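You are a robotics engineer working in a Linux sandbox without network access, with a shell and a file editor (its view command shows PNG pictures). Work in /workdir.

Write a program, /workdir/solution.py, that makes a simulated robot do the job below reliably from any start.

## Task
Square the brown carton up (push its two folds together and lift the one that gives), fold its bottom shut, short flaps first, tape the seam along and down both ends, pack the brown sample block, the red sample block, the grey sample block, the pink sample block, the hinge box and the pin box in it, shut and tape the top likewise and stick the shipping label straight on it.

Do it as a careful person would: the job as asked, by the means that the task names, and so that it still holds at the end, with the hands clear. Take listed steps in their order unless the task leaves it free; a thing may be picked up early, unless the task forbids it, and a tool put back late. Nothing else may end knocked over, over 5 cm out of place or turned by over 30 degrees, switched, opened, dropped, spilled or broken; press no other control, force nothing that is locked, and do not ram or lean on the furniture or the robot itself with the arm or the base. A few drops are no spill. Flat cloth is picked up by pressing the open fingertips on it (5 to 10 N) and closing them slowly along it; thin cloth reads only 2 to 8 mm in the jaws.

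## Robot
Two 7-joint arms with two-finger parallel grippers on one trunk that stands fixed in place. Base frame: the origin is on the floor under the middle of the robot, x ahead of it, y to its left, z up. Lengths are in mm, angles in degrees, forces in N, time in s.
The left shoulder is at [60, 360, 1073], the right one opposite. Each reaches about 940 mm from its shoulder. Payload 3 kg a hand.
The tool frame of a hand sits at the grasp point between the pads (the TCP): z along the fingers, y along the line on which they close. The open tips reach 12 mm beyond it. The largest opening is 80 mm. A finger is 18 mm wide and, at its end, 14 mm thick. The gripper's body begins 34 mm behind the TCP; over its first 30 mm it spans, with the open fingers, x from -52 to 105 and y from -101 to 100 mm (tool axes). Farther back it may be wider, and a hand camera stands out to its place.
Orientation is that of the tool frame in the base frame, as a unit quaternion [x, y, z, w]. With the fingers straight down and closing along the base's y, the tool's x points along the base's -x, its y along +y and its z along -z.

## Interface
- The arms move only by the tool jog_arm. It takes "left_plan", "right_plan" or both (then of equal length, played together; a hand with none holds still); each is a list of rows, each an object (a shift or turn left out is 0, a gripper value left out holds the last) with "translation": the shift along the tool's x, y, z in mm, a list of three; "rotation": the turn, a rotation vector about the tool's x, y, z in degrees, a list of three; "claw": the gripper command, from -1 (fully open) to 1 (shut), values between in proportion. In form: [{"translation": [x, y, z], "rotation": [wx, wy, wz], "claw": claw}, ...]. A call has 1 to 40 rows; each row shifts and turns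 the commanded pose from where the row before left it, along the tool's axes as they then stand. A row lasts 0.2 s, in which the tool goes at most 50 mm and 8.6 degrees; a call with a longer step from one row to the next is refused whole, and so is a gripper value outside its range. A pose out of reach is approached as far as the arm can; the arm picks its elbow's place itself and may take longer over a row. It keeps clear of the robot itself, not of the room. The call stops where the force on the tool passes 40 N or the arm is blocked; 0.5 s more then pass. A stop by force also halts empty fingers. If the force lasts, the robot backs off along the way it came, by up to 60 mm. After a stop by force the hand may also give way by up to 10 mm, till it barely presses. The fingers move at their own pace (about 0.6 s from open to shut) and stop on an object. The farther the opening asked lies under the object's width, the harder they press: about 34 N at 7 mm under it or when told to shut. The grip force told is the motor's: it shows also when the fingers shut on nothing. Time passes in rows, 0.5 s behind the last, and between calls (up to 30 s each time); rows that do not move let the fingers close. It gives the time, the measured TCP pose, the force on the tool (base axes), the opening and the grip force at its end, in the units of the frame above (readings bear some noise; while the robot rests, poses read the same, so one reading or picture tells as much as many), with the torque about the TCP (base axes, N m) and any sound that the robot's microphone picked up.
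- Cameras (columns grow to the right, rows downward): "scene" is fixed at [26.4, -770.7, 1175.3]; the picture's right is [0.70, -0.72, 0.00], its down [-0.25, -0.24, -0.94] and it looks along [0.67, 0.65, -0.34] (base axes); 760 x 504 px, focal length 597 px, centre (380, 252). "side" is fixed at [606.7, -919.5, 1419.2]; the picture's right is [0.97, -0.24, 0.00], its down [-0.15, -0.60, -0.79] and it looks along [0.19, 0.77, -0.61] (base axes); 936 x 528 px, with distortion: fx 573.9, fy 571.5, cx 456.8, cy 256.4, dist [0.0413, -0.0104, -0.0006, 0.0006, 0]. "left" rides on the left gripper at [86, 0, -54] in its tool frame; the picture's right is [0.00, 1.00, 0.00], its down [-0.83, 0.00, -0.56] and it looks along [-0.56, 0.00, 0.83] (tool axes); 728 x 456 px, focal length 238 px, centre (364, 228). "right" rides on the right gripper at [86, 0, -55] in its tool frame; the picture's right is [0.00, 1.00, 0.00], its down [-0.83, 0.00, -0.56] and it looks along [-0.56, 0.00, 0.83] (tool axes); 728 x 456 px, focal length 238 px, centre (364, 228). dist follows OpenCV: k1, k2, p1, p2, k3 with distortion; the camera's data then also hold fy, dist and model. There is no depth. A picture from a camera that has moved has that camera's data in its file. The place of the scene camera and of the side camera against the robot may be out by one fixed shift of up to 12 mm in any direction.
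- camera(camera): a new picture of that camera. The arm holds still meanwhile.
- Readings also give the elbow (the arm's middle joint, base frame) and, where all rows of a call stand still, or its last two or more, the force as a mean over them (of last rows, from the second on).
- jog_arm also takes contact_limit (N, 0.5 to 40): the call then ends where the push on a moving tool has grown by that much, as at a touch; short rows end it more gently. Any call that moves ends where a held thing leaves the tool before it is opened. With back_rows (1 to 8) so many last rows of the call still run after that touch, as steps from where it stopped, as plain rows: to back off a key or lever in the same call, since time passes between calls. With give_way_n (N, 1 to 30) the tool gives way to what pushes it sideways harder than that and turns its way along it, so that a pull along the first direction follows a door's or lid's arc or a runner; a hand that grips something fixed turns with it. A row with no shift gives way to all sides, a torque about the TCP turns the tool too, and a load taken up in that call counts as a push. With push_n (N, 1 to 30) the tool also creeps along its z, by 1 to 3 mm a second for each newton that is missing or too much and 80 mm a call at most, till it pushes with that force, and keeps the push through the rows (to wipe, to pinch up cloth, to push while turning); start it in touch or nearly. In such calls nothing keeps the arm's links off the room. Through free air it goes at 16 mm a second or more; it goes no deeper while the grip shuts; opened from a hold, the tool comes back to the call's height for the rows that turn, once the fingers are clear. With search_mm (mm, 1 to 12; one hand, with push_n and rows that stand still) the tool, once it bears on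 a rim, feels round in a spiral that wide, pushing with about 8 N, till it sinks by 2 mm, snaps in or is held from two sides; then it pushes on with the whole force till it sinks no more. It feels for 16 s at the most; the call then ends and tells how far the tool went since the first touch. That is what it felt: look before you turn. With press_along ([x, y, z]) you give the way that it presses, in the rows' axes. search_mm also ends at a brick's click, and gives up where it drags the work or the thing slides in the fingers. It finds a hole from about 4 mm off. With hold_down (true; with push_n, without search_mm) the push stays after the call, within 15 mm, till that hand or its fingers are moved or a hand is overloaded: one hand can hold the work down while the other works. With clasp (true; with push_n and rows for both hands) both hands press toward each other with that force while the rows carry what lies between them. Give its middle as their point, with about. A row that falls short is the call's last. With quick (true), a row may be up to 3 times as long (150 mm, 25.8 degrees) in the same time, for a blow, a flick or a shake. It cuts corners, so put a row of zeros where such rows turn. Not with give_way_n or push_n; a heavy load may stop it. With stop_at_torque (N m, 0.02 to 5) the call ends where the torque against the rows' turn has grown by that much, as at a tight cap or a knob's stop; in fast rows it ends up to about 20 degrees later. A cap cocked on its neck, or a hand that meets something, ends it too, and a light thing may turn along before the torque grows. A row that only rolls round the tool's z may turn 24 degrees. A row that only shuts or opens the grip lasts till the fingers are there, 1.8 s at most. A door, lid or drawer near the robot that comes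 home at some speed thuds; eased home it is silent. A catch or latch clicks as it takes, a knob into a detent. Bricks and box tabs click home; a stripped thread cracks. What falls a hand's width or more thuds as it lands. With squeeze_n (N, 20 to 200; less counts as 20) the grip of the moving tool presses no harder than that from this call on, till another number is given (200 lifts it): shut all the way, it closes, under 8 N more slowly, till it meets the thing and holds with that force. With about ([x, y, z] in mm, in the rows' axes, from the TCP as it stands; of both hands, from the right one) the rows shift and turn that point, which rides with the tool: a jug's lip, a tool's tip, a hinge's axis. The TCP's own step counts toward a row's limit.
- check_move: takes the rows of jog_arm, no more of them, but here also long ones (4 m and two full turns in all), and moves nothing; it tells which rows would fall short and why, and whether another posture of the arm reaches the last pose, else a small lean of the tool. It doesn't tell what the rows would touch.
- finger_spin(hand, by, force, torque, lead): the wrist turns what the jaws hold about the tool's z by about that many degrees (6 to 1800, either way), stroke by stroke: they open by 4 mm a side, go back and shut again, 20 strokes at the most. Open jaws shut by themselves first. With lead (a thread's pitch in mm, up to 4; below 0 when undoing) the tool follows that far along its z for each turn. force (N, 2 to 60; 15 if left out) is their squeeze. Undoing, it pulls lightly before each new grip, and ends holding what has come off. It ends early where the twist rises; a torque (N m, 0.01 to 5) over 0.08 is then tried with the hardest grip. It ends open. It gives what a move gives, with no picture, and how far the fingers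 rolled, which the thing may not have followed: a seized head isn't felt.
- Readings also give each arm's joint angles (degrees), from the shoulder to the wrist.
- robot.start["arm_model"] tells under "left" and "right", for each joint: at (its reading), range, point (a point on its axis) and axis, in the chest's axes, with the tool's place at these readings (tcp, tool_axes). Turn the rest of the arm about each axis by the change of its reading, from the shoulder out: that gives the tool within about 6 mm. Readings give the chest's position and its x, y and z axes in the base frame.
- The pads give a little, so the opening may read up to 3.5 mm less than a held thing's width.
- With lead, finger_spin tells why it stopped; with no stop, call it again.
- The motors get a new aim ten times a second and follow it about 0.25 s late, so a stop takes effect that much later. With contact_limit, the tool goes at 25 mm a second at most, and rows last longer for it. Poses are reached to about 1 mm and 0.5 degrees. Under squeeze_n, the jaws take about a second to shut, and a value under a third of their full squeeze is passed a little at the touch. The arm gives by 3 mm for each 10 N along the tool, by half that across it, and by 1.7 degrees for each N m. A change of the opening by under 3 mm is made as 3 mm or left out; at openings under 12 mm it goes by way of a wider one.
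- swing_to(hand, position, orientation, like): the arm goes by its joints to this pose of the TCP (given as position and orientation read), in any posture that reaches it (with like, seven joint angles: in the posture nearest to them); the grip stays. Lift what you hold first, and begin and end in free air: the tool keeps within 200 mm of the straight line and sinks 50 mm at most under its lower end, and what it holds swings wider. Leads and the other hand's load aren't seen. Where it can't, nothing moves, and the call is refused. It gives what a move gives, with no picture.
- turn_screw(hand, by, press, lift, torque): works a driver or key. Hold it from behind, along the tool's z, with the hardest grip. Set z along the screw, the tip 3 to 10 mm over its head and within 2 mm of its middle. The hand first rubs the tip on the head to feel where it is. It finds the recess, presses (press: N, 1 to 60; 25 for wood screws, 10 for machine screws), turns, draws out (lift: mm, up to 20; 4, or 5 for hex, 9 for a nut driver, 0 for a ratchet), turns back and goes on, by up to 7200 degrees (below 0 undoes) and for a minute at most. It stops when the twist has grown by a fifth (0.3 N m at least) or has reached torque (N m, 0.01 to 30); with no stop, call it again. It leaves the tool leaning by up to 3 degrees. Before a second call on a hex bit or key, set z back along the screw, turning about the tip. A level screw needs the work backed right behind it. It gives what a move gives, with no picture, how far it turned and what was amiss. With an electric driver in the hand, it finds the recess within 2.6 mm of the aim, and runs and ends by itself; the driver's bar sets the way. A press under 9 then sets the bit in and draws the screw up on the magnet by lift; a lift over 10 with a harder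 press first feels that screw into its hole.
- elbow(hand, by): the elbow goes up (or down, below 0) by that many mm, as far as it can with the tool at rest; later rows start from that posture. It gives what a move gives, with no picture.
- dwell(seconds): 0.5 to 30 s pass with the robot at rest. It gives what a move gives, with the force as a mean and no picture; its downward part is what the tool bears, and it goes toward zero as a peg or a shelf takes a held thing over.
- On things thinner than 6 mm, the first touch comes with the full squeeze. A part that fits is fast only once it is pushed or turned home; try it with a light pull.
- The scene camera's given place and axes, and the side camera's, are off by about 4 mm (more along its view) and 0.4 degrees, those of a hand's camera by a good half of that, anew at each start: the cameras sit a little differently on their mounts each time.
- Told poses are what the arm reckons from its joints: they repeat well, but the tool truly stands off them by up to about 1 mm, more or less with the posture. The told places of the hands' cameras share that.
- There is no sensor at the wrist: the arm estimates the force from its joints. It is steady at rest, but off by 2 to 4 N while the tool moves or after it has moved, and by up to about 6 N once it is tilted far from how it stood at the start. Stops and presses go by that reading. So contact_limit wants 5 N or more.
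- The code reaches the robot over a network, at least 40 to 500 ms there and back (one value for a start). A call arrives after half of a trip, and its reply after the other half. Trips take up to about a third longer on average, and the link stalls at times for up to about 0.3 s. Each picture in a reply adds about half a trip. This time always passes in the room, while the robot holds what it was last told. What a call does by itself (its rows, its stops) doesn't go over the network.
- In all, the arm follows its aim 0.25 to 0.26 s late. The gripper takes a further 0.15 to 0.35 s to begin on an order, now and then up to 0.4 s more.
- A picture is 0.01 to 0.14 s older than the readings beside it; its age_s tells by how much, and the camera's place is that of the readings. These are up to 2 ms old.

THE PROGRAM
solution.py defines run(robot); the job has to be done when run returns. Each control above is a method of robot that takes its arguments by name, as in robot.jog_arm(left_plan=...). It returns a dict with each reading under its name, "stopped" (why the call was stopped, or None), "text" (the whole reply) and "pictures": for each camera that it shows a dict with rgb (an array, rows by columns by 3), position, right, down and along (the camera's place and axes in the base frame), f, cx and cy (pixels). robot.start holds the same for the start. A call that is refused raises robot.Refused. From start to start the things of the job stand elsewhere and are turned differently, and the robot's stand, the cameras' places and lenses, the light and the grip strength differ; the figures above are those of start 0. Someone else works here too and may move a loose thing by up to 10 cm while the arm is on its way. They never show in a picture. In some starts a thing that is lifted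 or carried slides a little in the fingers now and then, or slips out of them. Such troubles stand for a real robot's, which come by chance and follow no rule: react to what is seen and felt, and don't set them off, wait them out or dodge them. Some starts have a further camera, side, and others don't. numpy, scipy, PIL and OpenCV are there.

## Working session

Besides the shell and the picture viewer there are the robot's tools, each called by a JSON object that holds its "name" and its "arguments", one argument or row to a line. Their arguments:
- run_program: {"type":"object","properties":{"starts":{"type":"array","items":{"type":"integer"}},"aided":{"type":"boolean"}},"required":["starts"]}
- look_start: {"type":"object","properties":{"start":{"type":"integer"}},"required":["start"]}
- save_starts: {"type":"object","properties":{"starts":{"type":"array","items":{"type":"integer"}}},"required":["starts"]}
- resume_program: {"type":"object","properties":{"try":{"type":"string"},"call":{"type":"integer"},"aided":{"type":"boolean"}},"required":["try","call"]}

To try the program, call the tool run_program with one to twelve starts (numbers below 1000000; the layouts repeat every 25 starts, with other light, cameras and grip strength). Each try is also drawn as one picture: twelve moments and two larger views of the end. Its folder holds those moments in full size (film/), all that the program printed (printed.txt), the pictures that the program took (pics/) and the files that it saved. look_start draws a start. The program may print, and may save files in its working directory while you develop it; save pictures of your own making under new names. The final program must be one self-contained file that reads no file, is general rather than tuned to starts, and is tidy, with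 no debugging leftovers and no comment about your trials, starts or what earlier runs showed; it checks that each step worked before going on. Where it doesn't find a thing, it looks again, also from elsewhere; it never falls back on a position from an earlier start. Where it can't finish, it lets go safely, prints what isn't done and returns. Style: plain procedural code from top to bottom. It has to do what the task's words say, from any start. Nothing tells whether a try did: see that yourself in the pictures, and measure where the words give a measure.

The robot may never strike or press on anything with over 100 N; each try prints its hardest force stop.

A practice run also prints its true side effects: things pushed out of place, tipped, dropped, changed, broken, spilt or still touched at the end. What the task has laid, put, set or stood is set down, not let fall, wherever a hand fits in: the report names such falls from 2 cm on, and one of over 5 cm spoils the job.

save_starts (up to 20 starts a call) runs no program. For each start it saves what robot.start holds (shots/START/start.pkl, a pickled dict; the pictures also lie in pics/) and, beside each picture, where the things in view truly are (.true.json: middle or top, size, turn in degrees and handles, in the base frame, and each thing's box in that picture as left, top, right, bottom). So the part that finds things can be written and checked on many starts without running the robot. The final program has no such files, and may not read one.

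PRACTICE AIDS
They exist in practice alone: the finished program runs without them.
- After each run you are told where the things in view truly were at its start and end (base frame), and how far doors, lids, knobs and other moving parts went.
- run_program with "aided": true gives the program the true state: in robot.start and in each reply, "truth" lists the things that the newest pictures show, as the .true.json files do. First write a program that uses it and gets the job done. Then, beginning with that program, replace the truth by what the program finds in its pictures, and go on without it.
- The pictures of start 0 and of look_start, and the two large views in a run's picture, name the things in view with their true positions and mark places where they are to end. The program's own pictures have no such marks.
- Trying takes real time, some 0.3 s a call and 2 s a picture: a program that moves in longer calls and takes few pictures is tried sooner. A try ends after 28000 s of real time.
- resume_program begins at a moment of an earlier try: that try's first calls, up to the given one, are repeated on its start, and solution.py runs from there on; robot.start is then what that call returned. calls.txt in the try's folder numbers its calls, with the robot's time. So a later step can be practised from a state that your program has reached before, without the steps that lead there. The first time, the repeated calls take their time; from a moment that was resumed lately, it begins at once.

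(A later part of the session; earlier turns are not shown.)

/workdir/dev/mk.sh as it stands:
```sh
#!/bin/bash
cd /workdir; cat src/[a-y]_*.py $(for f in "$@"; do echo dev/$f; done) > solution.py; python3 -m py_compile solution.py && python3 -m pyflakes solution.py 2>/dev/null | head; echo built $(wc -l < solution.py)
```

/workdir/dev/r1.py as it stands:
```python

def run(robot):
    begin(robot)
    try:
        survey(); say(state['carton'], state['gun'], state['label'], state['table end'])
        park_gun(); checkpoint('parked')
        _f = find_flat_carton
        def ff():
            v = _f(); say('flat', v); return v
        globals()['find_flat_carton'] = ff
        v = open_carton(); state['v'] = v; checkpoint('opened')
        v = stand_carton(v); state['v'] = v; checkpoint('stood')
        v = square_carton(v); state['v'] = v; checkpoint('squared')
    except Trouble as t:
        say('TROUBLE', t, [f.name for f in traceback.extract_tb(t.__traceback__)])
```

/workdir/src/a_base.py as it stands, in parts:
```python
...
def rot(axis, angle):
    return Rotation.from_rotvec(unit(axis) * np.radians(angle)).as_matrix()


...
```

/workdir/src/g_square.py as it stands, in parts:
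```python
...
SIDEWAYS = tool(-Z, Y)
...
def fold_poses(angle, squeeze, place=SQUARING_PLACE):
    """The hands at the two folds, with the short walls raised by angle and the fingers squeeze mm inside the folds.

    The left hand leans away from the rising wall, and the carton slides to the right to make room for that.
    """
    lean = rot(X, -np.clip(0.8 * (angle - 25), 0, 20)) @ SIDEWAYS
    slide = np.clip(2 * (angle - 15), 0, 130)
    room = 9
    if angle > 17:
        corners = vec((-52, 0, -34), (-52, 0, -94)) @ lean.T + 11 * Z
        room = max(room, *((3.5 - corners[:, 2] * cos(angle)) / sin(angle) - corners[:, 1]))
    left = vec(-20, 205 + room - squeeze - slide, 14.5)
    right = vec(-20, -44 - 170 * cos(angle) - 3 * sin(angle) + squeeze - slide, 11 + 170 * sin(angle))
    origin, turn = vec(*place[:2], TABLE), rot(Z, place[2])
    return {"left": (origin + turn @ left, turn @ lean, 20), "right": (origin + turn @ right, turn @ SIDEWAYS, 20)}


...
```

{"name": "run_program", "arguments": {
  "starts": [5,13],
  "aided": true
}}

```text
start 5: the program ran to its end; ended at 64 s after 38 calls; force stops 1, the hardest at 40 N; side effects: sp carton right is still touched; sp carton left is still touched; picture: runs/040_start5/film.png
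truly, at the start (base frame, mm): brown carton middle [737.0, -156.0, 742.0], turned -99.0 degrees; sample block middle [624.0, 94.0, 751.0], turned -86.0 degrees; brown carton inside top [693.0, -149.0, 828.0], turned -99.0 degrees; sample block middle [572.0, 218.0, 751.0], turned 78.0 degrees; sample block middle [877.0, 221.0, 751.0], turned -134.0 degrees; sample block middle [748.0, 270.0, 751.0], turned 76.0 degrees; hinge box middle [737.0, 92.0, 756.0], turned 106.0 degrees; pin box middle [665.0, 251.0, 756.0], turned -68.0 degrees; shipping label middle [907.0, 81.0, 815.0], turned -111.0 degrees; brown carton back bottom flap middle [618.0, -310.0, 752.0], turned to 0.0 degrees (shut 90.0, open 0.0); brown carton front bottom flap middle [644.0, -142.0, 742.0], turned to 0.0 degrees (shut 90.0, open 0.0); brown carton left bottom flap middle [653.0, -108.0, 749.0], turned to 0.0 degrees (shut 90.0, open 0.0); brown carton back wall middle [711.0, -324.0, 752.0], turned to 178.0 degrees (shut 90.0, open 0.0); brown carton right bottom flap middle [617.0, -345.0, 745.0], turned to -0.0 degrees (shut 90.0, open 0.0); brown carton left wall middle [742.0, -121.0, 749.0], turned to 2.0 degrees (shut 90.0, open 0.0); brown carton right wall middle [706.0, -359.0, 745.0], turned to 2.0 degrees (shut 90.0, open 0.0)
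truly, at the end (base frame, mm): brown carton middle [675.0, -342.0, 742.0], turned -90.0 degrees; sample block middle [624.0, 94.0, 751.0], turned -86.0 degrees; brown carton inside top [631.0, -343.0, 829.0], turned -90.0 degrees; sample block middle [572.0, 218.0, 751.0], turned 78.0 degrees; sample block middle [877.0, 221.0, 751.0], turned -134.0 degrees; sample block middle [748.0, 270.0, 751.0], turned 76.0 degrees; hinge box middle [737.0, 92.0, 756.0], turned 106.0 degrees; pin box middle [665.0, 251.0, 756.0], turned -68.0 degrees; shipping label middle [907.0, 81.0, 815.0], turned -111.0 degrees; brown carton left wall middle [676.0, -192.0, 825.0], turned to 109.7 degrees (shut 90.0, open 0.0); brown carton right wall middle [675.0, -436.0, 824.0], turned to 109.7 degrees (shut 90.0, open 0.0); brown carton left bottom flap middle [586.0, -192.0, 825.0], turned to 0.0 degrees (shut 90.0, open 0.0); brown carton right bottom flap middle [585.0, -435.0, 824.0], turned to 0.0 degrees (shut 90.0, open 0.0); brown carton left top flap middle [766.0, -192.0, 825.0], turned to 0.0 degrees (shut 90.0, open 0.0); brown carton back wall middle [675.0, -286.0, 906.0], turned to 70.3 degrees (shut 90.0, open 0.0); brown carton right top flap middle [765.0, -436.0, 824.0], turned to 0.0 degrees (shut 90.0, open 0.0)
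truly, parts that move: brown carton back bottom flap turns from 90 (shut) to 0 (open) degrees: 0 at the start, 0 to 0 on the way, 0 at the end; brown carton front bottom flap turns from 90 (shut) to 0 (open) degrees: 0 at the start, 0 to 0 on the way, 0 at the end; brown carton left bottom flap turns from 90 (shut) to 0 (open) degrees: 0 at the start, 0 to 0 on the way, 0 at the end; brown carton back wall turns from 90 (shut) to 0 (open) degrees: 178 at the start, 70.3 to 178 on the way, 70.3 at the end; brown carton right bottom flap turns from 90 (shut) to 0 (open) degrees: -0 at the start, -0 to -0 on the way, 0 at the end; brown carton left wall turns from 90 (shut) to 0 (open) degrees: 2 at the start, 2 to 109.7 on the way, 109.7 at the end; brown carton right wall turns from 90 (shut) to 0 (open) degrees: 2 at the start, 2 to 109.7 on the way, 109.7 at the end; brown carton right top flap turns from 90 (shut) to 0 (open) degrees: -0 at the start, -0 to -0 on the way, 0 at the end
[9 7s] [ 725.3 -240.4   -9. ] [ 761.6 -583.1    5.8] [908.   80.2 -21.2] 502.0
[19 24s] == parked
[21 28s] flat [ 723.9 -237.8   -8.8]
[27 38s] flat [ 676.8 -300.    -8.9]
[38 64s] TROUBLE stopped in row 24 (left hand): the force on the tool passed its limit at 40 N (the readings are from after the stop); the commanded pose is now the measured one ['run', 'open_carton', 'move_both', 'move']

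start 13: the program ran to its end; ended at 66 s after 38 calls; force stops 1, the hardest at 40 N; side effects: sp carton right is still touched; sp carton left is still touched; picture: runs/040_start13/film.png
truly, at the start (base frame, mm): brown carton middle [740.0, -123.0, 742.0], turned -90.0 degrees; sample block middle [619.0, 150.0, 751.0], turned -170.0 degrees; brown carton inside top [695.0, -123.0, 828.0], turned -90.0 degrees; sample block middle [591.0, 262.0, 751.0], turned 110.0 degrees; sample block middle [785.0, 60.0, 751.0], turned 94.0 degrees; sample block middle [670.0, 77.0, 751.0], turned -177.0 degrees; hinge box middle [667.0, 296.0, 756.0], turned 96.0 degrees; pin box middle [731.0, 179.0, 756.0], turned -153.0 degrees; shipping label middle [913.0, 89.0, 815.0], turned -109.0 degrees; brown carton back bottom flap middle [646.0, -293.0, 752.0], turned to 0.0 degrees (shut 90.0, open 0.0); brown carton right bottom flap middle [650.0, -328.0, 745.0], turned to -0.0 degrees (shut 90.0, open 0.0); brown carton back wall middle [740.0, -293.0, 752.0], turned to 178.0 degrees (shut 90.0, open 0.0); brown carton front bottom flap middle [646.0, -123.0, 742.0], turned to 0.0 degrees (shut 90.0, open 0.0); brown carton left bottom flap middle [650.0, -88.0, 749.0], turned to 0.0 degrees (shut 90.0, open 0.0); brown carton right wall middle [740.0, -328.0, 745.0], turned to 2.0 degrees (shut 90.0, open 0.0); brown carton left wall middle [740.0, -88.0, 749.0], turned to 2.0 degrees (shut 90.0, open 0.0)
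truly, at the end (base frame, mm): brown carton middle [675.0, -299.0, 744.0], turned -90.0 degrees; sample block middle [619.0, 150.0, 751.0], turned -170.0 degrees; brown carton inside top [631.0, -300.0, 831.0], turned -90.0 degrees; sample block middle [591.0, 262.0, 751.0], turned 110.0 degrees; sample block middle [785.0, 60.0, 751.0], turned 94.0 degrees; sample block middle [670.0, 77.0, 751.0], turned -177.0 degrees; hinge box middle [667.0, 296.0, 756.0], turned 96.0 degrees; pin box middle [731.0, 179.0, 756.0], turned -153.0 degrees; shipping label middle [913.0, 89.0, 815.0], turned -109.0 degrees; brown carton left wall middle [676.0, -224.0, 821.0], turned to 58.0 degrees (shut 90.0, open 0.0); brown carton right wall middle [674.0, -467.0, 815.0], turned to 58.0 degrees (shut 90.0, open 0.0); brown carton left bottom flap middle [586.0, -223.0, 821.0], turned to 0.0 degrees (shut 90.0, open 0.0); brown carton right bottom flap middle [584.0, -466.0, 815.0], turned to -0.0 degrees (shut 90.0, open 0.0); brown carton back wall middle [675.0, -392.0, 891.0], turned to 122.0 degrees (shut 90.0, open 0.0); brown carton left top flap middle [766.0, -225.0, 820.0], turned to 0.0 degrees (shut 90.0, open 0.0); brown carton right top flap middle [764.0, -468.0, 814.0], turned to -0.0 degrees (shut 90.0, open 0.0)
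truly, parts that move: brown carton back bottom flap turns from 90 (shut) to 0 (open) degrees: 0 at the start, 0 to 0 on the way, 0 at the end; brown carton right bottom flap turns from 90 (shut) to 0 (open) degrees: -0 at the start, -0 to -0 on the way, -0 at the end; brown carton back wall turns from 90 (shut) to 0 (open) degrees: 178 at the start, 121.9 to 178 on the way, 122 at the end; brown carton front bottom flap turns from 90 (shut) to 0 (open) degrees: 0 at the start, 0 to 0 on the way, 0 at the end; brown carton left bottom flap turns from 90 (shut) to 0 (open) degrees: 0 at the start, 0 to 0 on the way, 0 at the end; brown carton right wall turns from 90 (shut) to 0 (open) degrees: 2 at the start, 2 to 58.1 on the way, 58 at the end; brown carton left wall turns from 90 (shut) to 0 (open) degrees: 2 at the start, 2 to 58.1 on the way, 58 at the end; brown carton right top flap turns from 90 (shut) to 0 (open) degrees: -0 at the start, -0 to -0 on the way, -0 at the end
[9 8s] [ 740.8 -207.9    0.1] [ 675.4 -566.7    6.7] [914.6  89.1 -19.4] 508.0
[19 28s] == parked
[21 32s] flat [ 741.1 -207.2    0.1]
[27 44s] flat [ 680.1 -294.     0.9]
[38 66s] TROUBLE stopped in row 5 (left hand): the force on the tool passed its limit at 40 N (the readings are from after the stop); the commanded pose is now the measured one ['run', 'open_carton', 'move_both', 'move']
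```

```bash
cd /workdir && for s in 5 13; do grep -E "open_carton" runs/040_start$s/trace.txt | sed 's/ q\[[^]]*\]//g' | cut -c1-200; done; cat dev/e3.py | head -60
```

```text
28 42.8 open_carton [692, -76, 865] F[-1.7, -1.5, -1.2] T[0.09, 0.01, 0.15] o20.2 | [622, -518, 867] F[0.4, 1.4, 0.1] T[-0.24, 0.1, -0.21] o20.0  
29 43.8 open_carton [692, -75, 785] F[0.7, -1.4, -0.9] T[0.19, 0.11, -0.07] o20.2 | [622, -518, 786] F[0.7, 0.5, 0.6] T[0.01, 0.11, -0.02] o20.0  
30 45.1 open_carton [693, -74, 755] F[0.8, -1.3, -0.2] T[0.17, 0.27, -0.09] o20.2 | [622, -517, 756] F[0.6, 1.4, 1.4] T[-0.03, 0.07, 0.12] o20.0  
31 47.3 open_carton [656, -86, 754] F[-0.5, 2.3, -2.0] T[0.26, 0.03, 0.02] o20.2 | [654, -513, 756] F[-0.9, -2.6, 0.2] T[-0.31, -0.11, 0.12] o20.0  
32 48.7 open_carton [660, -87, 754] F[-2.7, 27.0, 2.1] T[0.33, 0.01, -0.39] o20.3 | [654, -514, 758] F[-0.6, -27.6, 0.3] T[-0.37, 0.02, 0.03] o20.0  
33 50.3 open_carton [660, -87, 754] F[-2.1, 27.1, 2.0] T[0.3, 0.02, -0.38] o20.3 | [654, -512, 776] F[-1.1, -25.2, 2.5] T[-0.32, -0.08, -0.07] o20.0  
34 52.0 open_carton [659, -87, 754] F[-0.2, 17.8, -0.7] T[0.09, 0.01, -0.23] o20.2 | [654, -509, 793] F[-1.0, -15.4, 1.6] T[-0.44, -0.1, -0.27] o20.0  
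35 53.6 open_carton [658, -96, 754] F[-1.0, 13.3, -2.2] T[0.18, 0.08, -0.09] o20.2 | [654, -515, 810] F[0.0, -10.5, 2.8] T[-0.08, 0.18, 0.0] o20.0  
36 55.8 open_carton [657, -116, 753] F[-0.6, 7.8, -1.3] T[0.26, 0.03, -0.12] o20.2 | [654, -522, 837] F[-0.1, -8.9, 1.9] T[-0.33, 0.39, -0.17] o20.0  
37 58.2 open_carton [657, -145, 754] F[-1.7, 5.2, -1.6] T[0.09, -0.13, 0.07] o20.2 | [654, -526, 873] F[-0.1, -5.5, 4.4] T[0.01, 0.06, -0.16] o20.0  
38 63.5 open_carton [657, -160, 754] F[-3.1, -0.9, -2.1] T[0.1, -0.18, 0.04] o20.2 | [654, -420, 912] F[0.0, -1.7, 3.3] T[-0.02, 0.01, 0.04] o20.0 stopped in row 24 (left hand): the force on the tool 
28 48.7 open_carton [658, -70, 865] F[0.8, -0.3, -0.8] T[0.05, 0.21, 0.14] o20.4 | [662, -518, 867] F[0.1, -0.8, -2.9] T[0.23, 0.08, -0.29] o19.9  
29 50.0 open_carton [658, -71, 784] F[0.9, -0.2, -0.9] T[0.11, 0.15, 0.07] o20.4 | [663, -519, 786] F[-0.8, 1.5, -1.1] T[-0.25, 0.0, -0.09] o19.9  
30 51.3 open_carton [658, -70, 754] F[1.1, -0.1, 0.3] T[-0.06, 0.18, 0.16] o20.4 | [663, -518, 756] F[-2.7, 0.6, 0.2] T[-0.18, -0.22, -0.18] o19.9  
31 52.9 open_carton [657, -87, 755] F[0.3, 4.5, 1.3] T[-0.1, 0.22, 0.06] o20.4 | [654, -513, 756] F[-0.5, -1.1, -1.7] T[-0.26, -0.11, -0.25] o19.8  
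32 54.4 open_carton [660, -88, 755] F[0.5, 28.0, 6.1] T[0.08, 0.44, -0.28] o20.8 | [652, -514, 758] F[0.1, -25.1, -1.0] T[-0.51, 0.15, -0.3] o19.8  
33 56.1 open_carton [660, -88, 755] F[0.9, 27.6, 5.1] T[0.07, 0.45, -0.26] o20.7 | [653, -512, 777] F[-0.4, -24.8, 0.3] T[-0.46, 0.15, -0.08] o19.8  
34 57.9 open_carton [660, -88, 755] F[1.2, 17.9, 3.6] T[0.01, 0.35, -0.14] o20.4 | [653, -509, 793] F[0.2, -15.6, -0.1] T[-0.21, 0.34, -0.15] o19.8  
35 59.6 open_carton [659, -97, 755] F[0.5, 13.9, 3.8] T[0.05, 0.26, -0.11] o20.4 | [653, -514, 809] F[0.7, -12.3, 2.2] T[-0.19, 0.31, -0.12] o19.8  
36 62.0 open_carton [658, -116, 754] F[1.2, 9.9, 0.4] T[0.06, 0.33, -0.09] o20.4 | [653, -522, 837] F[-1.3, -7.7, 3.0] T[-0.13, -0.05, -0.13] o19.8  
37 64.5 open_carton [658, -145, 755] F[-0.3, 8.2, 2.3] T[0.09, 0.32, -0.09] o20.4 | [654, -526, 872] F[-1.7, -7.3, 5.7] T[0.09, -0.13, -0.27] o19.8  
38 66.2 open_carton [658, -167, 755] F[-1.7, 1.0, 0.1] T[0.24, -0.07, 0.03] o20.2 | [654, -523, 892] F[-1.7, -2.4, 1.3] T[-0.04, -0.13, -0.07] o19.9 stopped in row 5 (left hand): the force on the tool

def run(robot):
    begin(robot)
    R = frame(-Z, x=Y)
    x = 715
    move(left=[(V(x, -66, 900), R, 20), (V(x, -66, 757), R, 20)], right=[(V(x, -515, 900), R, 20), (V(x, -515, 757), R, 20)])
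    move(left=(V(x, -76, 754), R), right=(V(x, -504, 757), R), v=30)
    def at(th, d=2.5, back=0):
        a = np.radians(th)
        tilt = np.clip((th - 25) * 0.8, 0, 20); shift = np.clip((th - 15) * 2.0, 0, 80)
        RL = rot(X, -tilt) @ R
        prof = [RL @ V(*q) + V(0, 0, 11) for q in ((-52, 0, -34), (-52, 0, -94))]
        need = max([9] + [-q[1] + 3.5 / np.sin(a) - q[2] / np.tan(a) for q in prof if a > 0.3])
        q = V(x, -504 + d + 170 * (1 - np.cos(a)) - 3 * np.sin(a) - shift - back, 757 + 170 * (np.sin(a) - 0.035))
        return dict(left=(V(x, -85 + need - d - shift, 754.5), RL), right=(q, R))
    def path(ths, v=50):
        k = [at(t) for t in ths]
        move(left=[a['left'] for a in k], right=[a['right'] for a in k], v=v)
    for th, d in ((2, 15), (8, 15), (14, 10), (20, 7), (30, 5), (45, 3)):
        move(**at(th, d), v=20)
    for top in (85, 95, 102, 108, 114):
        path(np.arange(45, top + 0.1, (top - 45) / 8))
        show(top); c = carton('up', 'right')
        for th in np.arange(top - 15, 10, -10):
            path([th]); 
            if th > 70: continue
            snap('right'); now = truth('brown carton right wall')['now']
            if now > th + 10: break
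        move(right=(cmd('right')[0] - 15 * Y, R), v=30)
        carton('set', 'right')
        path(np.arange(th, 46, 5))
```

```bash
cd /workdir && tail -2 runs/040_start13/trace.txt | cut -c1-420; tail -1 runs/040_start5/trace.txt | cut -c1-420; ls runs/040_start13 runs/040_start13/film; cat dev/mont.py | head -30
```

```text
37 64.5 open_carton [658, -145, 755] F[-0.3, 8.2, 2.3] T[0.09, 0.32, -0.09] o20.4 q[20, 68, 27, 67, -18, 40, -48] | [654, -526, 872] F[-1.7, -7.3, 5.7] T[0.09, -0.13, -0.27] o19.8 q[2, 28, -18, 113, 13, 41, 66]  
38 66.2 open_carton [658, -167, 755] F[-1.7, 1.0, 0.1] T[0.24, -0.07, 0.03] o20.2 q[20, 71, 29, 64, -17, 38, -49] | [654, -523, 892] F[-1.7, -2.4, 1.3] T[-0.04, -0.13, -0.07] o19.9 q[2, 26, -19, 113, 12, 43, 67] stopped in row 5 (left hand): the force on the tool passed its limit at 40 N (the readings 
38 63.5 open_carton [657, -160, 754] F[-3.1, -0.9, -2.1] T[0.1, -0.18, 0.04] o20.2 q[21, 69, 28, 67, -14, 37, -51] | [654, -420, 912] F[0.0, -1.7, 3.3] T[-0.02, 0.01, 0.04] o20.0 q[9, 21, -15, 117, 8, 43, 79] stopped in row 24 (left hand): the force on the tool passed its limit at 40 N (the reading 
runs/040_start13:
calls.txt
film
film.png
pics
printed.txt
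solution.py
state_parked.pkl
trace.txt

runs/040_start13/film:
00_0s.png
01_5s.png
02_12s.png
03_18s.png
04_25s.png
05_32s.png
06_44s.png
07_49s.png
08_54s.png
09_60s.png
10_66s.png
11_66s.png
import sys, cv2, numpy as np
# usage: mont.py out cols scale file[:x0,y0,x1,y1] ...
out, cols, sc = sys.argv[1], int(sys.argv[2]), float(sys.argv[3])
ims = []
for a in sys.argv[4:]:
    f, *c = a.split(':')
    im = cv2.imread(f)
    if c:
        x0, y0, x1, y1 = map(int, c[0].split(',')); im = im[y0:y1, x0:x1]
    im = cv2.resize(im, None, fx=sc, fy=sc, interpolation=cv2.INTER_CUBIC if sc > 1 else cv2.INTER_AREA)
    cv2.putText(im, f.split('/')[-1][:-4], (4, 14), 0, 0.5, (0, 255, 255), 1)
    ims.append(im)
H = max(i.shape[0] for i in ims); W = max(i.shape[1] for i in ims)
ims = [cv2.copyMakeBorder(i, 0, H - i.shape[0], 0, W - i.shape[1], 0) for i in ims]
while len(ims) % cols: ims.append(np.zeros_like(ims[0]))
cv2.imwrite(out, np.vstack([np.hstack(ims[i:i + cols]) for i in range(0, len(ims), cols)]))
```

```bash
cd /workdir && python3 dev/mont.py tmp/m.png 2 0.8 runs/040_start13/film/11_66s.png runs/040_start5/film/11_*.png; python3 -c "
import cv2; print(cv2.imread('runs/040_start13/film/11_66s.png').shape)"
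```

```text
(400, 640, 3)
```

View /workdir/tmp/m.png

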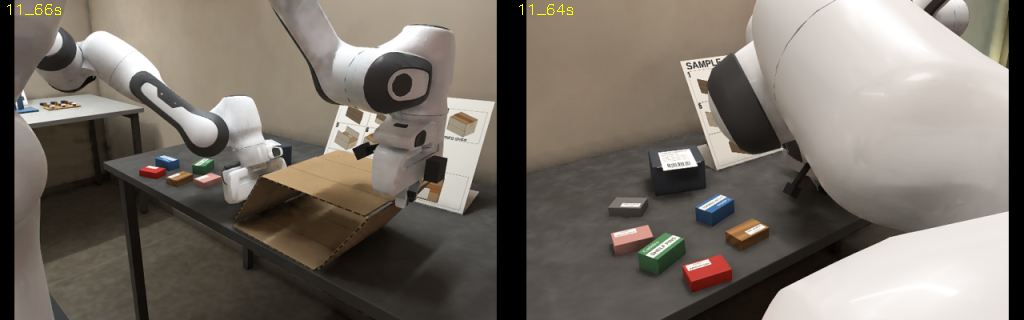

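```bash
cd /workdir && python3 - <<'EOF'
s=open('src/g_square.py').read()
s=s.replace("""    lean = rot(X, -np.clip(0.8 * (angle - 25), 0, 20)) @ SIDEWAYS
""","""    tilt = np.clip(0.8 * (angle - 25), 0, 20)
    lean = rot(X, -tilt) @ SIDEWAYS
    height = 14.5 + 0.2 * tilt
""").replace("@ lean.T + 11 * Z","@ lean.T + (height - 3.5) * Z").replace("- squeeze - slide, 14.5)","- squeeze - slide, height)")
open('src/g_square.py','w').write(s)
EOF
dev/mk.sh dbg.py r1.py; python3 dev/mock.py 13 | tail -1
```

```text
built 812
[67 124s] == squared
```

{"name": "run_program", "arguments": {
  "starts": [5,13],
  "aided": true
}}

```text
start 5: the program ran to its end; ended at 138 s after 67 calls; force stops 0; side effects: none; picture: runs/041_start5/film.png
truly, at the start (base frame, mm): brown carton middle [737.0, -156.0, 742.0], turned -99.0 degrees; sample block middle [624.0, 94.0, 751.0], turned -86.0 degrees; brown carton inside top [693.0, -149.0, 828.0], turned -99.0 degrees; sample block middle [572.0, 218.0, 751.0], turned 78.0 degrees; sample block middle [877.0, 221.0, 751.0], turned -134.0 degrees; sample block middle [748.0, 270.0, 751.0], turned 76.0 degrees; hinge box middle [737.0, 92.0, 756.0], turned 106.0 degrees; pin box middle [665.0, 251.0, 756.0], turned -68.0 degrees; shipping label middle [907.0, 81.0, 815.0], turned -111.0 degrees; brown carton back bottom flap middle [618.0, -310.0, 752.0], turned to 0.0 degrees (shut 90.0, open 0.0); brown carton front bottom flap middle [644.0, -142.0, 742.0], turned to 0.0 degrees (shut 90.0, open 0.0); brown carton left bottom flap middle [653.0, -108.0, 749.0], turned to 0.0 degrees (shut 90.0, open 0.0); brown carton back wall middle [711.0, -324.0, 752.0], turned to 178.0 degrees (shut 90.0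, open 0.0); brown carton right bottom flap middle [617.0, -345.0, 745.0], turned to -0.0 degrees (shut 90.0, open 0.0); brown carton left wall middle [742.0, -121.0, 749.0], turned to 2.0 degrees (shut 90.0, open 0.0); brown carton right wall middle [706.0, -359.0, 745.0], turned to 2.0 degrees (shut 90.0, open 0.0)
truly, at the end (base frame, mm): brown carton middle [627.0, -334.0, 876.0], turned -39.0 degrees; sample block middle [624.0, 94.0, 751.0], turned -86.0 degrees; brown carton inside top [682.0, -267.0, 921.0], turned -39.0 degrees; sample block middle [572.0, 218.0, 751.0], turned 78.0 degrees; sample block middle [877.0, 221.0, 751.0], turned -134.0 degrees; sample block middle [748.0, 270.0, 751.0], turned 76.0 degrees; hinge box middle [737.0, 92.0, 756.0], turned 106.0 degrees; pin box middle [665.0, 251.0, 756.0], turned -68.0 degrees; shipping label middle [907.0, 81.0, 815.0], turned -111.0 degrees; brown carton left bottom flap middle [589.0, -191.0, 966.0], turned to -0.2 degrees (shut 90.0, open 0.0); brown carton front bottom flap middle [627.0, -334.0, 970.0], turned to 0.0 degrees (shut 90.0, open 0.0); brown carton back bottom flap middle [740.0, -202.0, 970.0], turned to -0.2 degrees (shut 90.0, open 0.0); brown carton right bottom flap middle [778.0, -346.0, 966.0], turned to -0.0 degrees (shut 90.0, open 0.0); brown carton left wall middle [589.0, -191.0, 876.0], turned to 88.7 degrees (shut 90.0, open 0.0); brown carton back wall middle [740.0, -202.0, 876.0], turned to 91.3 degrees (shut 90.0, open 0.0); brown carton right wall middle [778.0, -345.0, 876.0], turned to 88.7 degrees (shut 90.0, open 0.0)
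truly, parts that move: brown carton back bottom flap turns from 90 (shut) to 0 (open) degrees: 0 at the start, -2.8 to 0.1 on the way, -0.2 at the end; brown carton front bottom flap turns from 90 (shut) to 0 (open) degrees: 0 at the start, 0 to 0 on the way, 0 at the end; brown carton left bottom flap turns from 90 (shut) to 0 (open) degrees: 0 at the start, -0.4 to 0 on the way, -0.2 at the end; brown carton back wall turns from 90 (shut) to 0 (open) degrees: 178 at the start, 86.8 to 178 on the way, 91.3 at the end; brown carton right bottom flap turns from 90 (shut) to 0 (open) degrees: -0 at the start, -0.2 to 0.3 on the way, -0 at the end; brown carton left wall turns from 90 (shut) to 0 (open) degrees: 2 at the start, 2 to 93.2 on the way, 88.7 at the end; brown carton right wall turns from 90 (shut) to 0 (open) degrees: 2 at the start, 2 to 93.2 on the way, 88.7 at the end; brown carton right top flap turns from 90 (shut) to 0 (open) degrees: -0 at the start, -0 to -0 on the way, 0 at the end
[9 8s] [ 724.9 -240.5   -8.9] [ 761.6 -583.1    5.8] [908.1  80.3 -21.2] 502.0
[19 26s] == parked
[21 30s] flat [ 724.7 -240.3   -8.9]
[27 40s] flat [ 678.2 -295.    -8.5]
[43 78s] carton [ 674.6 -375.2    0.1   41.1   -1.8    0.8   -3.4    1.7] q0.90 err[-1.6 -2.2 -0.2] yaw-90.0 bbf0 bw140 lbf0 ltf0 lw40 rbf0 rw40
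[43 78s] == opened
[56 111s] carton [ 639.  -253.6   -0.7   57.8    0.    -0.6   -3.6   -1.3] q0.81 err[0.9 6.6 1. ] yaw-90.0 bbf-0 bw120 fbf0 lbf-0 lw60 rbf0 rw60
[56 111s] == stood
[67 137s] carton [ 682.7 -265.8   49.6   89.8   -2.9   -0.8   -2.1    1.7] q0.76 err[-0.9  2.3  1. ] yaw-39.0 bbf-0 bw91 fbf0 lbf-0 lw89 rbf-0 rw89
[67 137s] == squared

start 13: the program ran to its end; ended at 142 s after 67 calls; force stops 0; side effects: none; picture: runs/041_start13/film.png
truly, at the start (base frame, mm): brown carton middle [740.0, -123.0, 742.0], turned -90.0 degrees; sample block middle [619.0, 150.0, 751.0], turned -170.0 degrees; brown carton inside top [695.0, -123.0, 828.0], turned -90.0 degrees; sample block middle [591.0, 262.0, 751.0], turned 110.0 degrees; sample block middle [785.0, 60.0, 751.0], turned 94.0 degrees; sample block middle [670.0, 77.0, 751.0], turned -177.0 degrees; hinge box middle [667.0, 296.0, 756.0], turned 96.0 degrees; pin box middle [731.0, 179.0, 756.0], turned -153.0 degrees; shipping label middle [913.0, 89.0, 815.0], turned -109.0 degrees; brown carton back bottom flap middle [646.0, -293.0, 752.0], turned to 0.0 degrees (shut 90.0, open 0.0); brown carton right bottom flap middle [650.0, -328.0, 745.0], turned to -0.0 degrees (shut 90.0, open 0.0); brown carton back wall middle [740.0, -293.0, 752.0], turned to 178.0 degrees (shut 90.0, open 0.0); brown carton front bottom flap middle [646.0, -123.0, 742.0], turned to 0.0 degrees (shut 90.0, open 0.0); brown carton left bottom flap middle [650.0, -88.0, 749.0], turned to 0.0 degrees (shut 90.0, open 0.0); brown carton right wall middle [740.0, -328.0, 745.0], turned to 2.0 degrees (shut 90.0, open 0.0); brown carton left wall middle [740.0, -88.0, 749.0], turned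 to 2.0 degrees (shut 90.0, open 0.0)
truly, at the end (base frame, mm): brown carton middle [630.0, -335.0, 876.0], turned -39.0 degrees; sample block middle [619.0, 150.0, 751.0], turned -170.0 degrees; brown carton inside top [684.0, -268.0, 921.0], turned -39.0 degrees; sample block middle [591.0, 262.0, 751.0], turned 110.0 degrees; sample block middle [785.0, 60.0, 751.0], turned 94.0 degrees; sample block middle [670.0, 77.0, 751.0], turned -177.0 degrees; hinge box middle [667.0, 296.0, 756.0], turned 96.0 degrees; pin box middle [731.0, 179.0, 756.0], turned -153.0 degrees; shipping label middle [913.0, 89.0, 815.0], turned -109.0 degrees; brown carton left bottom flap middle [592.0, -193.0, 966.0], turned to 0.5 degrees (shut 90.0, open 0.0); brown carton front bottom flap middle [630.0, -335.0, 970.0], turned to 0.3 degrees (shut 90.0, open 0.0); brown carton back bottom flap middle [743.0, -203.0, 970.0], turned to -0.3 degrees (shut 90.0, open 0.0); brown carton right bottom flap middle [781.0, -346.0, 966.0], turned to 0.1 degrees (shut 90.0, open 0.0); brown carton left wall middle [592.0, -192.0, 876.0], turned to 88.4 degrees (shut 90.0, open 0.0); brown carton back wall middle [743.0, -203.0, 876.0], turned to 91.6 degrees (shut 90.0, open 0.0); brown carton right wall middle [781.0, -346.0, 876.0], turned to 88.4 degrees (shut 90.0, open 0.0)
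truly, parts that move: brown carton back bottom flap turns from 90 (shut) to 0 (open) degrees: 0 at the start, -3 to 0 on the way, -0.3 at the end; brown carton right bottom flap turns from 90 (shut) to 0 (open) degrees: -0 at the start, -0.7 to 0.1 on the way, 0.1 at the end; brown carton back wall turns from 90 (shut) to 0 (open) degrees: 178 at the start, 86.7 to 178 on the way, 91.6 at the end; brown carton front bottom flap turns from 90 (shut) to 0 (open) degrees: 0 at the start, 0 to 0.3 on the way, 0.3 at the end; brown carton left bottom flap turns from 90 (shut) to 0 (open) degrees: 0 at the start, -0.2 to 1 on the way, 0.5 at the end; brown carton right wall turns from 90 (shut) to 0 (open) degrees: 2 at the start, 2 to 93.3 on the way, 88.4 at the end; brown carton left wall turns from 90 (shut) to 0 (open) degrees: 2 at the start, 2 to 93.3 on the way, 88.4 at the end; brown carton right top flap turns from 90 (shut) to 0 (open) degrees: -0 at the start, -0 to 0.4 on the way, 0.4 at the end
[9 8s] [ 740.9 -207.7    0.1] [ 675.5 -566.8    6.7] [914.2  89.1 -19.2] 508.0
[19 26s] == parked
[21 30s] flat [ 741.2 -207.2   -0. ]
[27 41s] flat [ 677.8 -296.7   -0.2]
[43 80s] carton [ 673.9 -393.5   -0.3   39.2    3.4    0.5   -1.7    0.4] q0.93 err[ 0.3 -1.7 -0.2] yaw-90.0 bbf0 btf0 bw141 lbf0 ltf0 lw39 rbf0 rw39
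[43 80s] == opened
[56 114s] carton [ 640.4 -254.6   -0.3   56.8   -0.1   -0.2   -2.7    2.8] q0.84 err[1.8 5.3 1. ] yaw-90.0 bbf-0 bw122 fbf0 lbf-0 lw58 rbf0 rtf0 rw58
[56 114s] == stood
[67 141s] carton [ 686.6 -266.7   50.1   89.1   -3.2    0.6   -2.8    2.7] q0.77 err[-0.1  2.7  1. ] yaw-39.0 bbf-0 bw92 fbf0 lbf0 lw88 rbf0 rw88
[67 141s] == squared
```

```bash
cd /workdir; cat dev/f1.py; echo ------; cat dev/e9.py; echo ------; cat dev/e10.py; echo -----; cat dev/e11.py; cat dev/geo.py
```

```text
C = V(658, -268, 929); B = rot(Z, 48)
def short_pose(y, z, lean=0, op=80, c=C, B=B):
    return {h: (c + B @ V(-33, s * y, z), B @ rot(X, -s * lean) @ DOWN, op) for h, s in (('left', 1), ('right', -1))}
SHORT = [(190, 75, 0), (135, 72, 0), (128, 50, 6), (128, 18, 12), (128, -5, 12), (131, -24, 5)]
def long_pose(ph, r=62, back=0, c=C, B=B, y=60):
    out = {}
    for h, s, a, R in (('left', 1, ph[0], rot(X, -30) @ rot(Y, 30) @ rot(Z, 180) @ DOWN), ('right', -1, ph[1], rot(Y, -28) @ DOWN)):
        a = np.radians(a)
        dv = V(-s * np.sin(a), 0, np.cos(a)); n = V(s * np.cos(a), 0, np.sin(a))
        tip = V(85 * s, y, 0) + r * dv + (2 + back) * n
        corners = np.array([[x, y, 0] for x in (-9, 9) for y in (-14, 14)]) @ R.T
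        out[h] = (c + B @ (tip - 12 * R[:, 2] - n * (corners @ n).min()), B @ R, 0)
    return out
def box_frame(cam='scene'):
    snap(cam); t = truth('brown carton inside')
    print('   inside', t)
    return t


def hold_pose(ph, y=95, dz=0, lean=30, c=C, B=B, r=72):
    a = np.radians(ph); R = rot(X, -lean) @ rot(Z, -90) @ DOWN
    half = min(40, 85 - r * np.sin(a))
    low = 12 * np.cos(np.radians(lean)) + 9 * np.sin(np.radians(lean))
    return (c + B @ V(0, y, r * np.cos(a) + 2 + low + dz), B @ R, 2 * half)
def gun_pose(s, z, th, c=C, B=B):
    d = B @ Y
    u = -(np.sin(np.radians(th)) * d + np.cos(np.radians(th)) * Z)
    v = -(np.cos(np.radians(th)) * d - np.sin(np.radians(th)) * Z)
    return c + s * d + z * Z - 189 * u + 27 * v, np.column_stack([u, v, np.cross(u, v)]) @ DOWN
def tape(tag=''):
    for t in S['last'].get('truth') or []:
        if 'tape' in t['name']: print('   ', tag, {k: v for k, v in t.items() if k not in ('box', 'handles', 'foot_top_z')})
def inhand(tag, cam='side'):
    snap(cam); t = [t for t in S['last']['truth'] if 'gun' in t['name']]
    p, R = pose('right')
    print(tag, 'gun', np.round(R.T @ (np.array(t[0]['centre']) - p)) if t else None, np.round(p - cmd('right')[0], 1), S['r']['right_ft_force'], S['r']['right_opening'], joints('right'))
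def hold2_pose(z, c=C, B=B):
    R = rot(Z, -8) @ rot(X, -40) @ rot(Z, -90) @ DOWN
    return (c + B @ V(55, 30, 15 + z), R, 0)
------
C = V(665, -265, 927); B = rot(Z, 45)
def short_pose(y, z, lean=0, op=80, c=C, B=B):
    return {h: (c + B @ V(-33, s * y, z), B @ rot(X, -s * lean) @ DOWN, op) for h, s in (('left', 1), ('right', -1))}
SHORT = [(190, 75, 0), (135, 72, 0), (128, 50, 6), (128, 18, 12), (128, -5, 12), (131, -24, 5)]
def long_pose(ph, r=62, back=0, c=C, B=B, y=60):
    out = {}
    for h, s, a, R in (('left', 1, ph[0], rot(X, -30) @ rot(Y, 30) @ rot(Z, 180) @ DOWN), ('right', -1, ph[1], rot(Y, -28) @ DOWN)):
        a = np.radians(a)
        dv = V(-s * np.sin(a), 0, np.cos(a)); n = V(s * np.cos(a), 0, np.sin(a))
        tip = V(85 * s, y, 0) + r * dv + (2 + back) * n
        corners = np.array([[x, y, 0] for x in (-9, 9) for y in (-14, 14)]) @ R.T
        out[h] = (c + B @ (tip - 12 * R[:, 2] - n * (corners @ n).min()), B @ R, 0)
    return out
def box_frame(cam='scene'):
    snap(cam); t = truth('brown carton inside')
    print('   inside', t)
    return t

def run(robot):
    begin(robot); S['persist'] = True
    def at(c, al, z, op, th=88):
        Bx = rot(Z, al); R = rot(Z, al + th - 90) @ DOWN
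        return {h: (V(c[0], c[1], z) + Bx @ V(0, 121 * s, 0), R, op) for h, s in (('left', 1), ('right', -1))}
    c0 = V(643, -241, 0)
    both([at(c0, 0, 1000, 0, 85)] * 2); both([at(c0, 0, 1004, 0, 85)])
    both([at(c0 + (C - c0) * k / 5, 9 * k, 1004, 0, 92) for k in range(1, 6)], w=25); both([at(C, 45, 1000, 0, 92)])
    both([at(C, 45, 1000, 80, 92)] * 4); both([at(C, 45, 1045, 80, 92)]); carton('turned', 'scene'); box_frame()
    both([short_pose(190, 118)] + [short_pose(*a) for a in SHORT[:1]], v=100)
    for a in SHORT[1:] + [(145, -24, 0), (153, -24, 0), (159, -24, 0)]:
        both([short_pose(*a)], v=50); sh2(a); carton(a, 'scene')
    both([short_pose(*a) for a in ((135, -24, 3), (128, -5, 10), (128, 30, 10), (135, 90, 0))], v=80); carton('set', 'scene'); box_frame('left')
------

def run(robot):
    begin(robot); S['persist'] = True
    k = long_pose((0, 0), back=25)
    both([{h: (cmd(h)[0] + 50 * Z, None, 0) for h in HANDS}])
    move(left=(cmd('left')[0] + V(0, 80, 0), rot(Z, -60) @ DOWN))
    both([{h: (k[h][0] + 90 * Z, k[h][1], 0) for h in HANDS}]); both([k, long_pose((0, 0), back=6)], v=100); sh2('at'); carton('at', 'scene')
    for seq in (((0, 0), (10, 10), (20, 20)), ((35, 35), (50, 50)), ((65, 45), (78, 40), (88, 35)), ((70, 45), (50, 55), (45, 70), (42, 80), (42, 88))):
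        both([long_pose(a) for a in seq], v=50); sh2(seq[-1]); carton(seq[-1], 'scene')
    both([long_pose((42, 65)), long_pose((42, 42)), long_pose((35, 35), back=30)], v=80); carton('set', 'scene')
    R = rot(Z, 10) @ DOWN
    g = V(640, -659, 767) + 48 * rot(Z, 10) @ X
    move(right=(cmd('right')[0] + V(0, -100, 80), None), left=(cmd('left')[0] + 60 * Z, None))
    move(right=[(g + 250 * Z, R, 50), (g + 100 * Z, R, 50), (g, R, 50)], left=hold_pose(45, dz=60))
    for k in range(3):
        grip('right', 0); sh('grip')
        move(right=(g + 25 * Z, R), v=40); sh('lift')
        if S['r']['right_opening'] > 15: break
        move(right=[(g + 25 * Z, R, 50), (g + 25 * Z, R, 50), (g, R, 50)], v=40)
    move(right=(g + 150 * Z, R), v=100)
    move(left=[hold_pose(a) for a in (45, 55, 65, 75, 85, 90)] + [hold_pose(90, dz=-3)], v=50); sh('hold', 'left'); carton('hold', 'scene'); box_frame('left')
-----
def run(robot):
    begin(robot); S['persist'] = True
    move(left=hold_pose(90, dz=-9), v=30)
    move(right=(V(680, -600, 1100), None), v=150)
    move(right=glide_path('right', *gun_pose(-150, 40, -30), like=[-10, 45, -10, 75, 105, 72, 95]), v=150, w=30); inhand('swung')
    move(right=gun_pose(-143, -55, -38), v=60); inhand('near')
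    move(right=[gun_pose(-131, -55, -38)] * 2, v=25); inhand('press')
    move(right=[gun_pose(-131, -3, -38), gun_pose(-129, 4, -32), gun_pose(-124, 7, -20), gun_pose(-118, 8, -5)], v=30, w=15); inhand('edge')
    move(right=gun_pose(-15, 7, 5), v=40); inhand('mid')
    move(left=hold_pose(90, dz=40), v=60)
    move(left=(V(640, 0, 1100), hold2_pose(0)[1], 0))
    move(right=[gun_pose(80, 8, 8), gun_pose(112, 10, 10), gun_pose(120, 11, 15), gun_pose(126, 9, 32), gun_pose(130, 3, 46)], v=40, w=15); inhand('edge'); carton('edge', 'left')
    move(left=[hold2_pose(60), hold2_pose(5)], v=100); move(left=hold2_pose(-7), v=30); sh('hold2', 'left'); carton('hold2', 'left')
    for z in (-10, -30, -55):
        move(right=gun_pose(130, z, 46), v=30); inhand(z)
    for th in (42, 38, 34, 30, 25):
        move(right=gun_pose(130 + max(0, 40 - th) * .4, -55, th), v=30, w=10); inhand(th)
    for s, z in ((145, -55), (170, -55), (200, -30)):
        move(right=gun_pose(s, z, 25), v=30); inhand(s)
    move(right=gun_pose(200, 60, 10), v=60); inhand('up')
    move(left=hold2_pose(60)); move(left=look_pose(V(560, 20, 960), V(570, -190, 900), -X)); carton('end', 'left')
import numpy as np
from lib0 import V, rot, X, Y, Z
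def parts(op):
    o = op / 2
    return {'body': ((-32, -101, -104), (32, 101, -34)), 'block': ((-52, -22, -94), (-32, 22, -34)), 'cam': ((67, -18, -73), (105, 18, -35)), 'stick': ((32, -6, -98), (72, 6, -60)),
            'wrist': ((-46, -46, -260), (46, 46, -104)), 'f+': ((-9, o, -12), (9, o + 14, 12)), 'f-': ((-9, -o - 14, -12), (9, -o, 12)),
            's+': ((-10, o + 3, -34), (10, o + 26, -12)), 's-': ((-10, -o - 26, -34), (10, -o - 3, -12))}
def panel(o, a, b, step=4):
    na, nb = int(np.linalg.norm(a) / step) + 2, int(np.linalg.norm(b) / step) + 2
    return (o + np.linspace(0, 1, na)[:, None, None] * a + np.linspace(0, 1, nb)[None, :, None] * b).reshape(-1, 3)
def box(L=0, R=0, N=0, F=0):
    """box frame: origin at rim centre, long axis y; flap angles (0 upright, 90 shut)"""
    s, c = lambda d: np.sin(np.radians(d)), lambda d: np.cos(np.radians(d))
    return {'L': panel(V(-79, 120, -4), 158 * X, 86 * V(0, -s(L), c(L))), 'R': panel(V(-79, -120, -4), 158 * X, 86 * V(0, s(R), c(R))),
            'N': panel(V(-85, -120, 0), 240 * Y, 86 * V(s(N), 0, c(N))), 'F': panel(V(85, -120, 0), 240 * Y, 86 * V(-s(F), 0, c(F))),
            'walls': np.vstack([panel(V(x, -120, -101), 240 * Y, 101 * Z) for x in (-85, 85)] + [panel(V(-85, y, -101), 170 * X, 97 * Z) for y in (-120, 120)]),
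            'floor': panel(V(-85, -120, -97), 170 * X, 240 * Y, 8)}
def clear(p, R, op, pans, below=12):
    out = {}
    for pn, P in pans.items():
        Q = (P - p) @ R
        for hn, (lo, hi) in parts(op).items():
            d = np.maximum(np.array(lo) - Q, Q - np.array(hi))
            sd = (np.linalg.norm(np.maximum(d, 0), axis=1) + np.minimum(d.max(1), 0)).min() - 1.75
            if sd < below: out[hn + ':' + pn] = int(round(sd))
    return out
```

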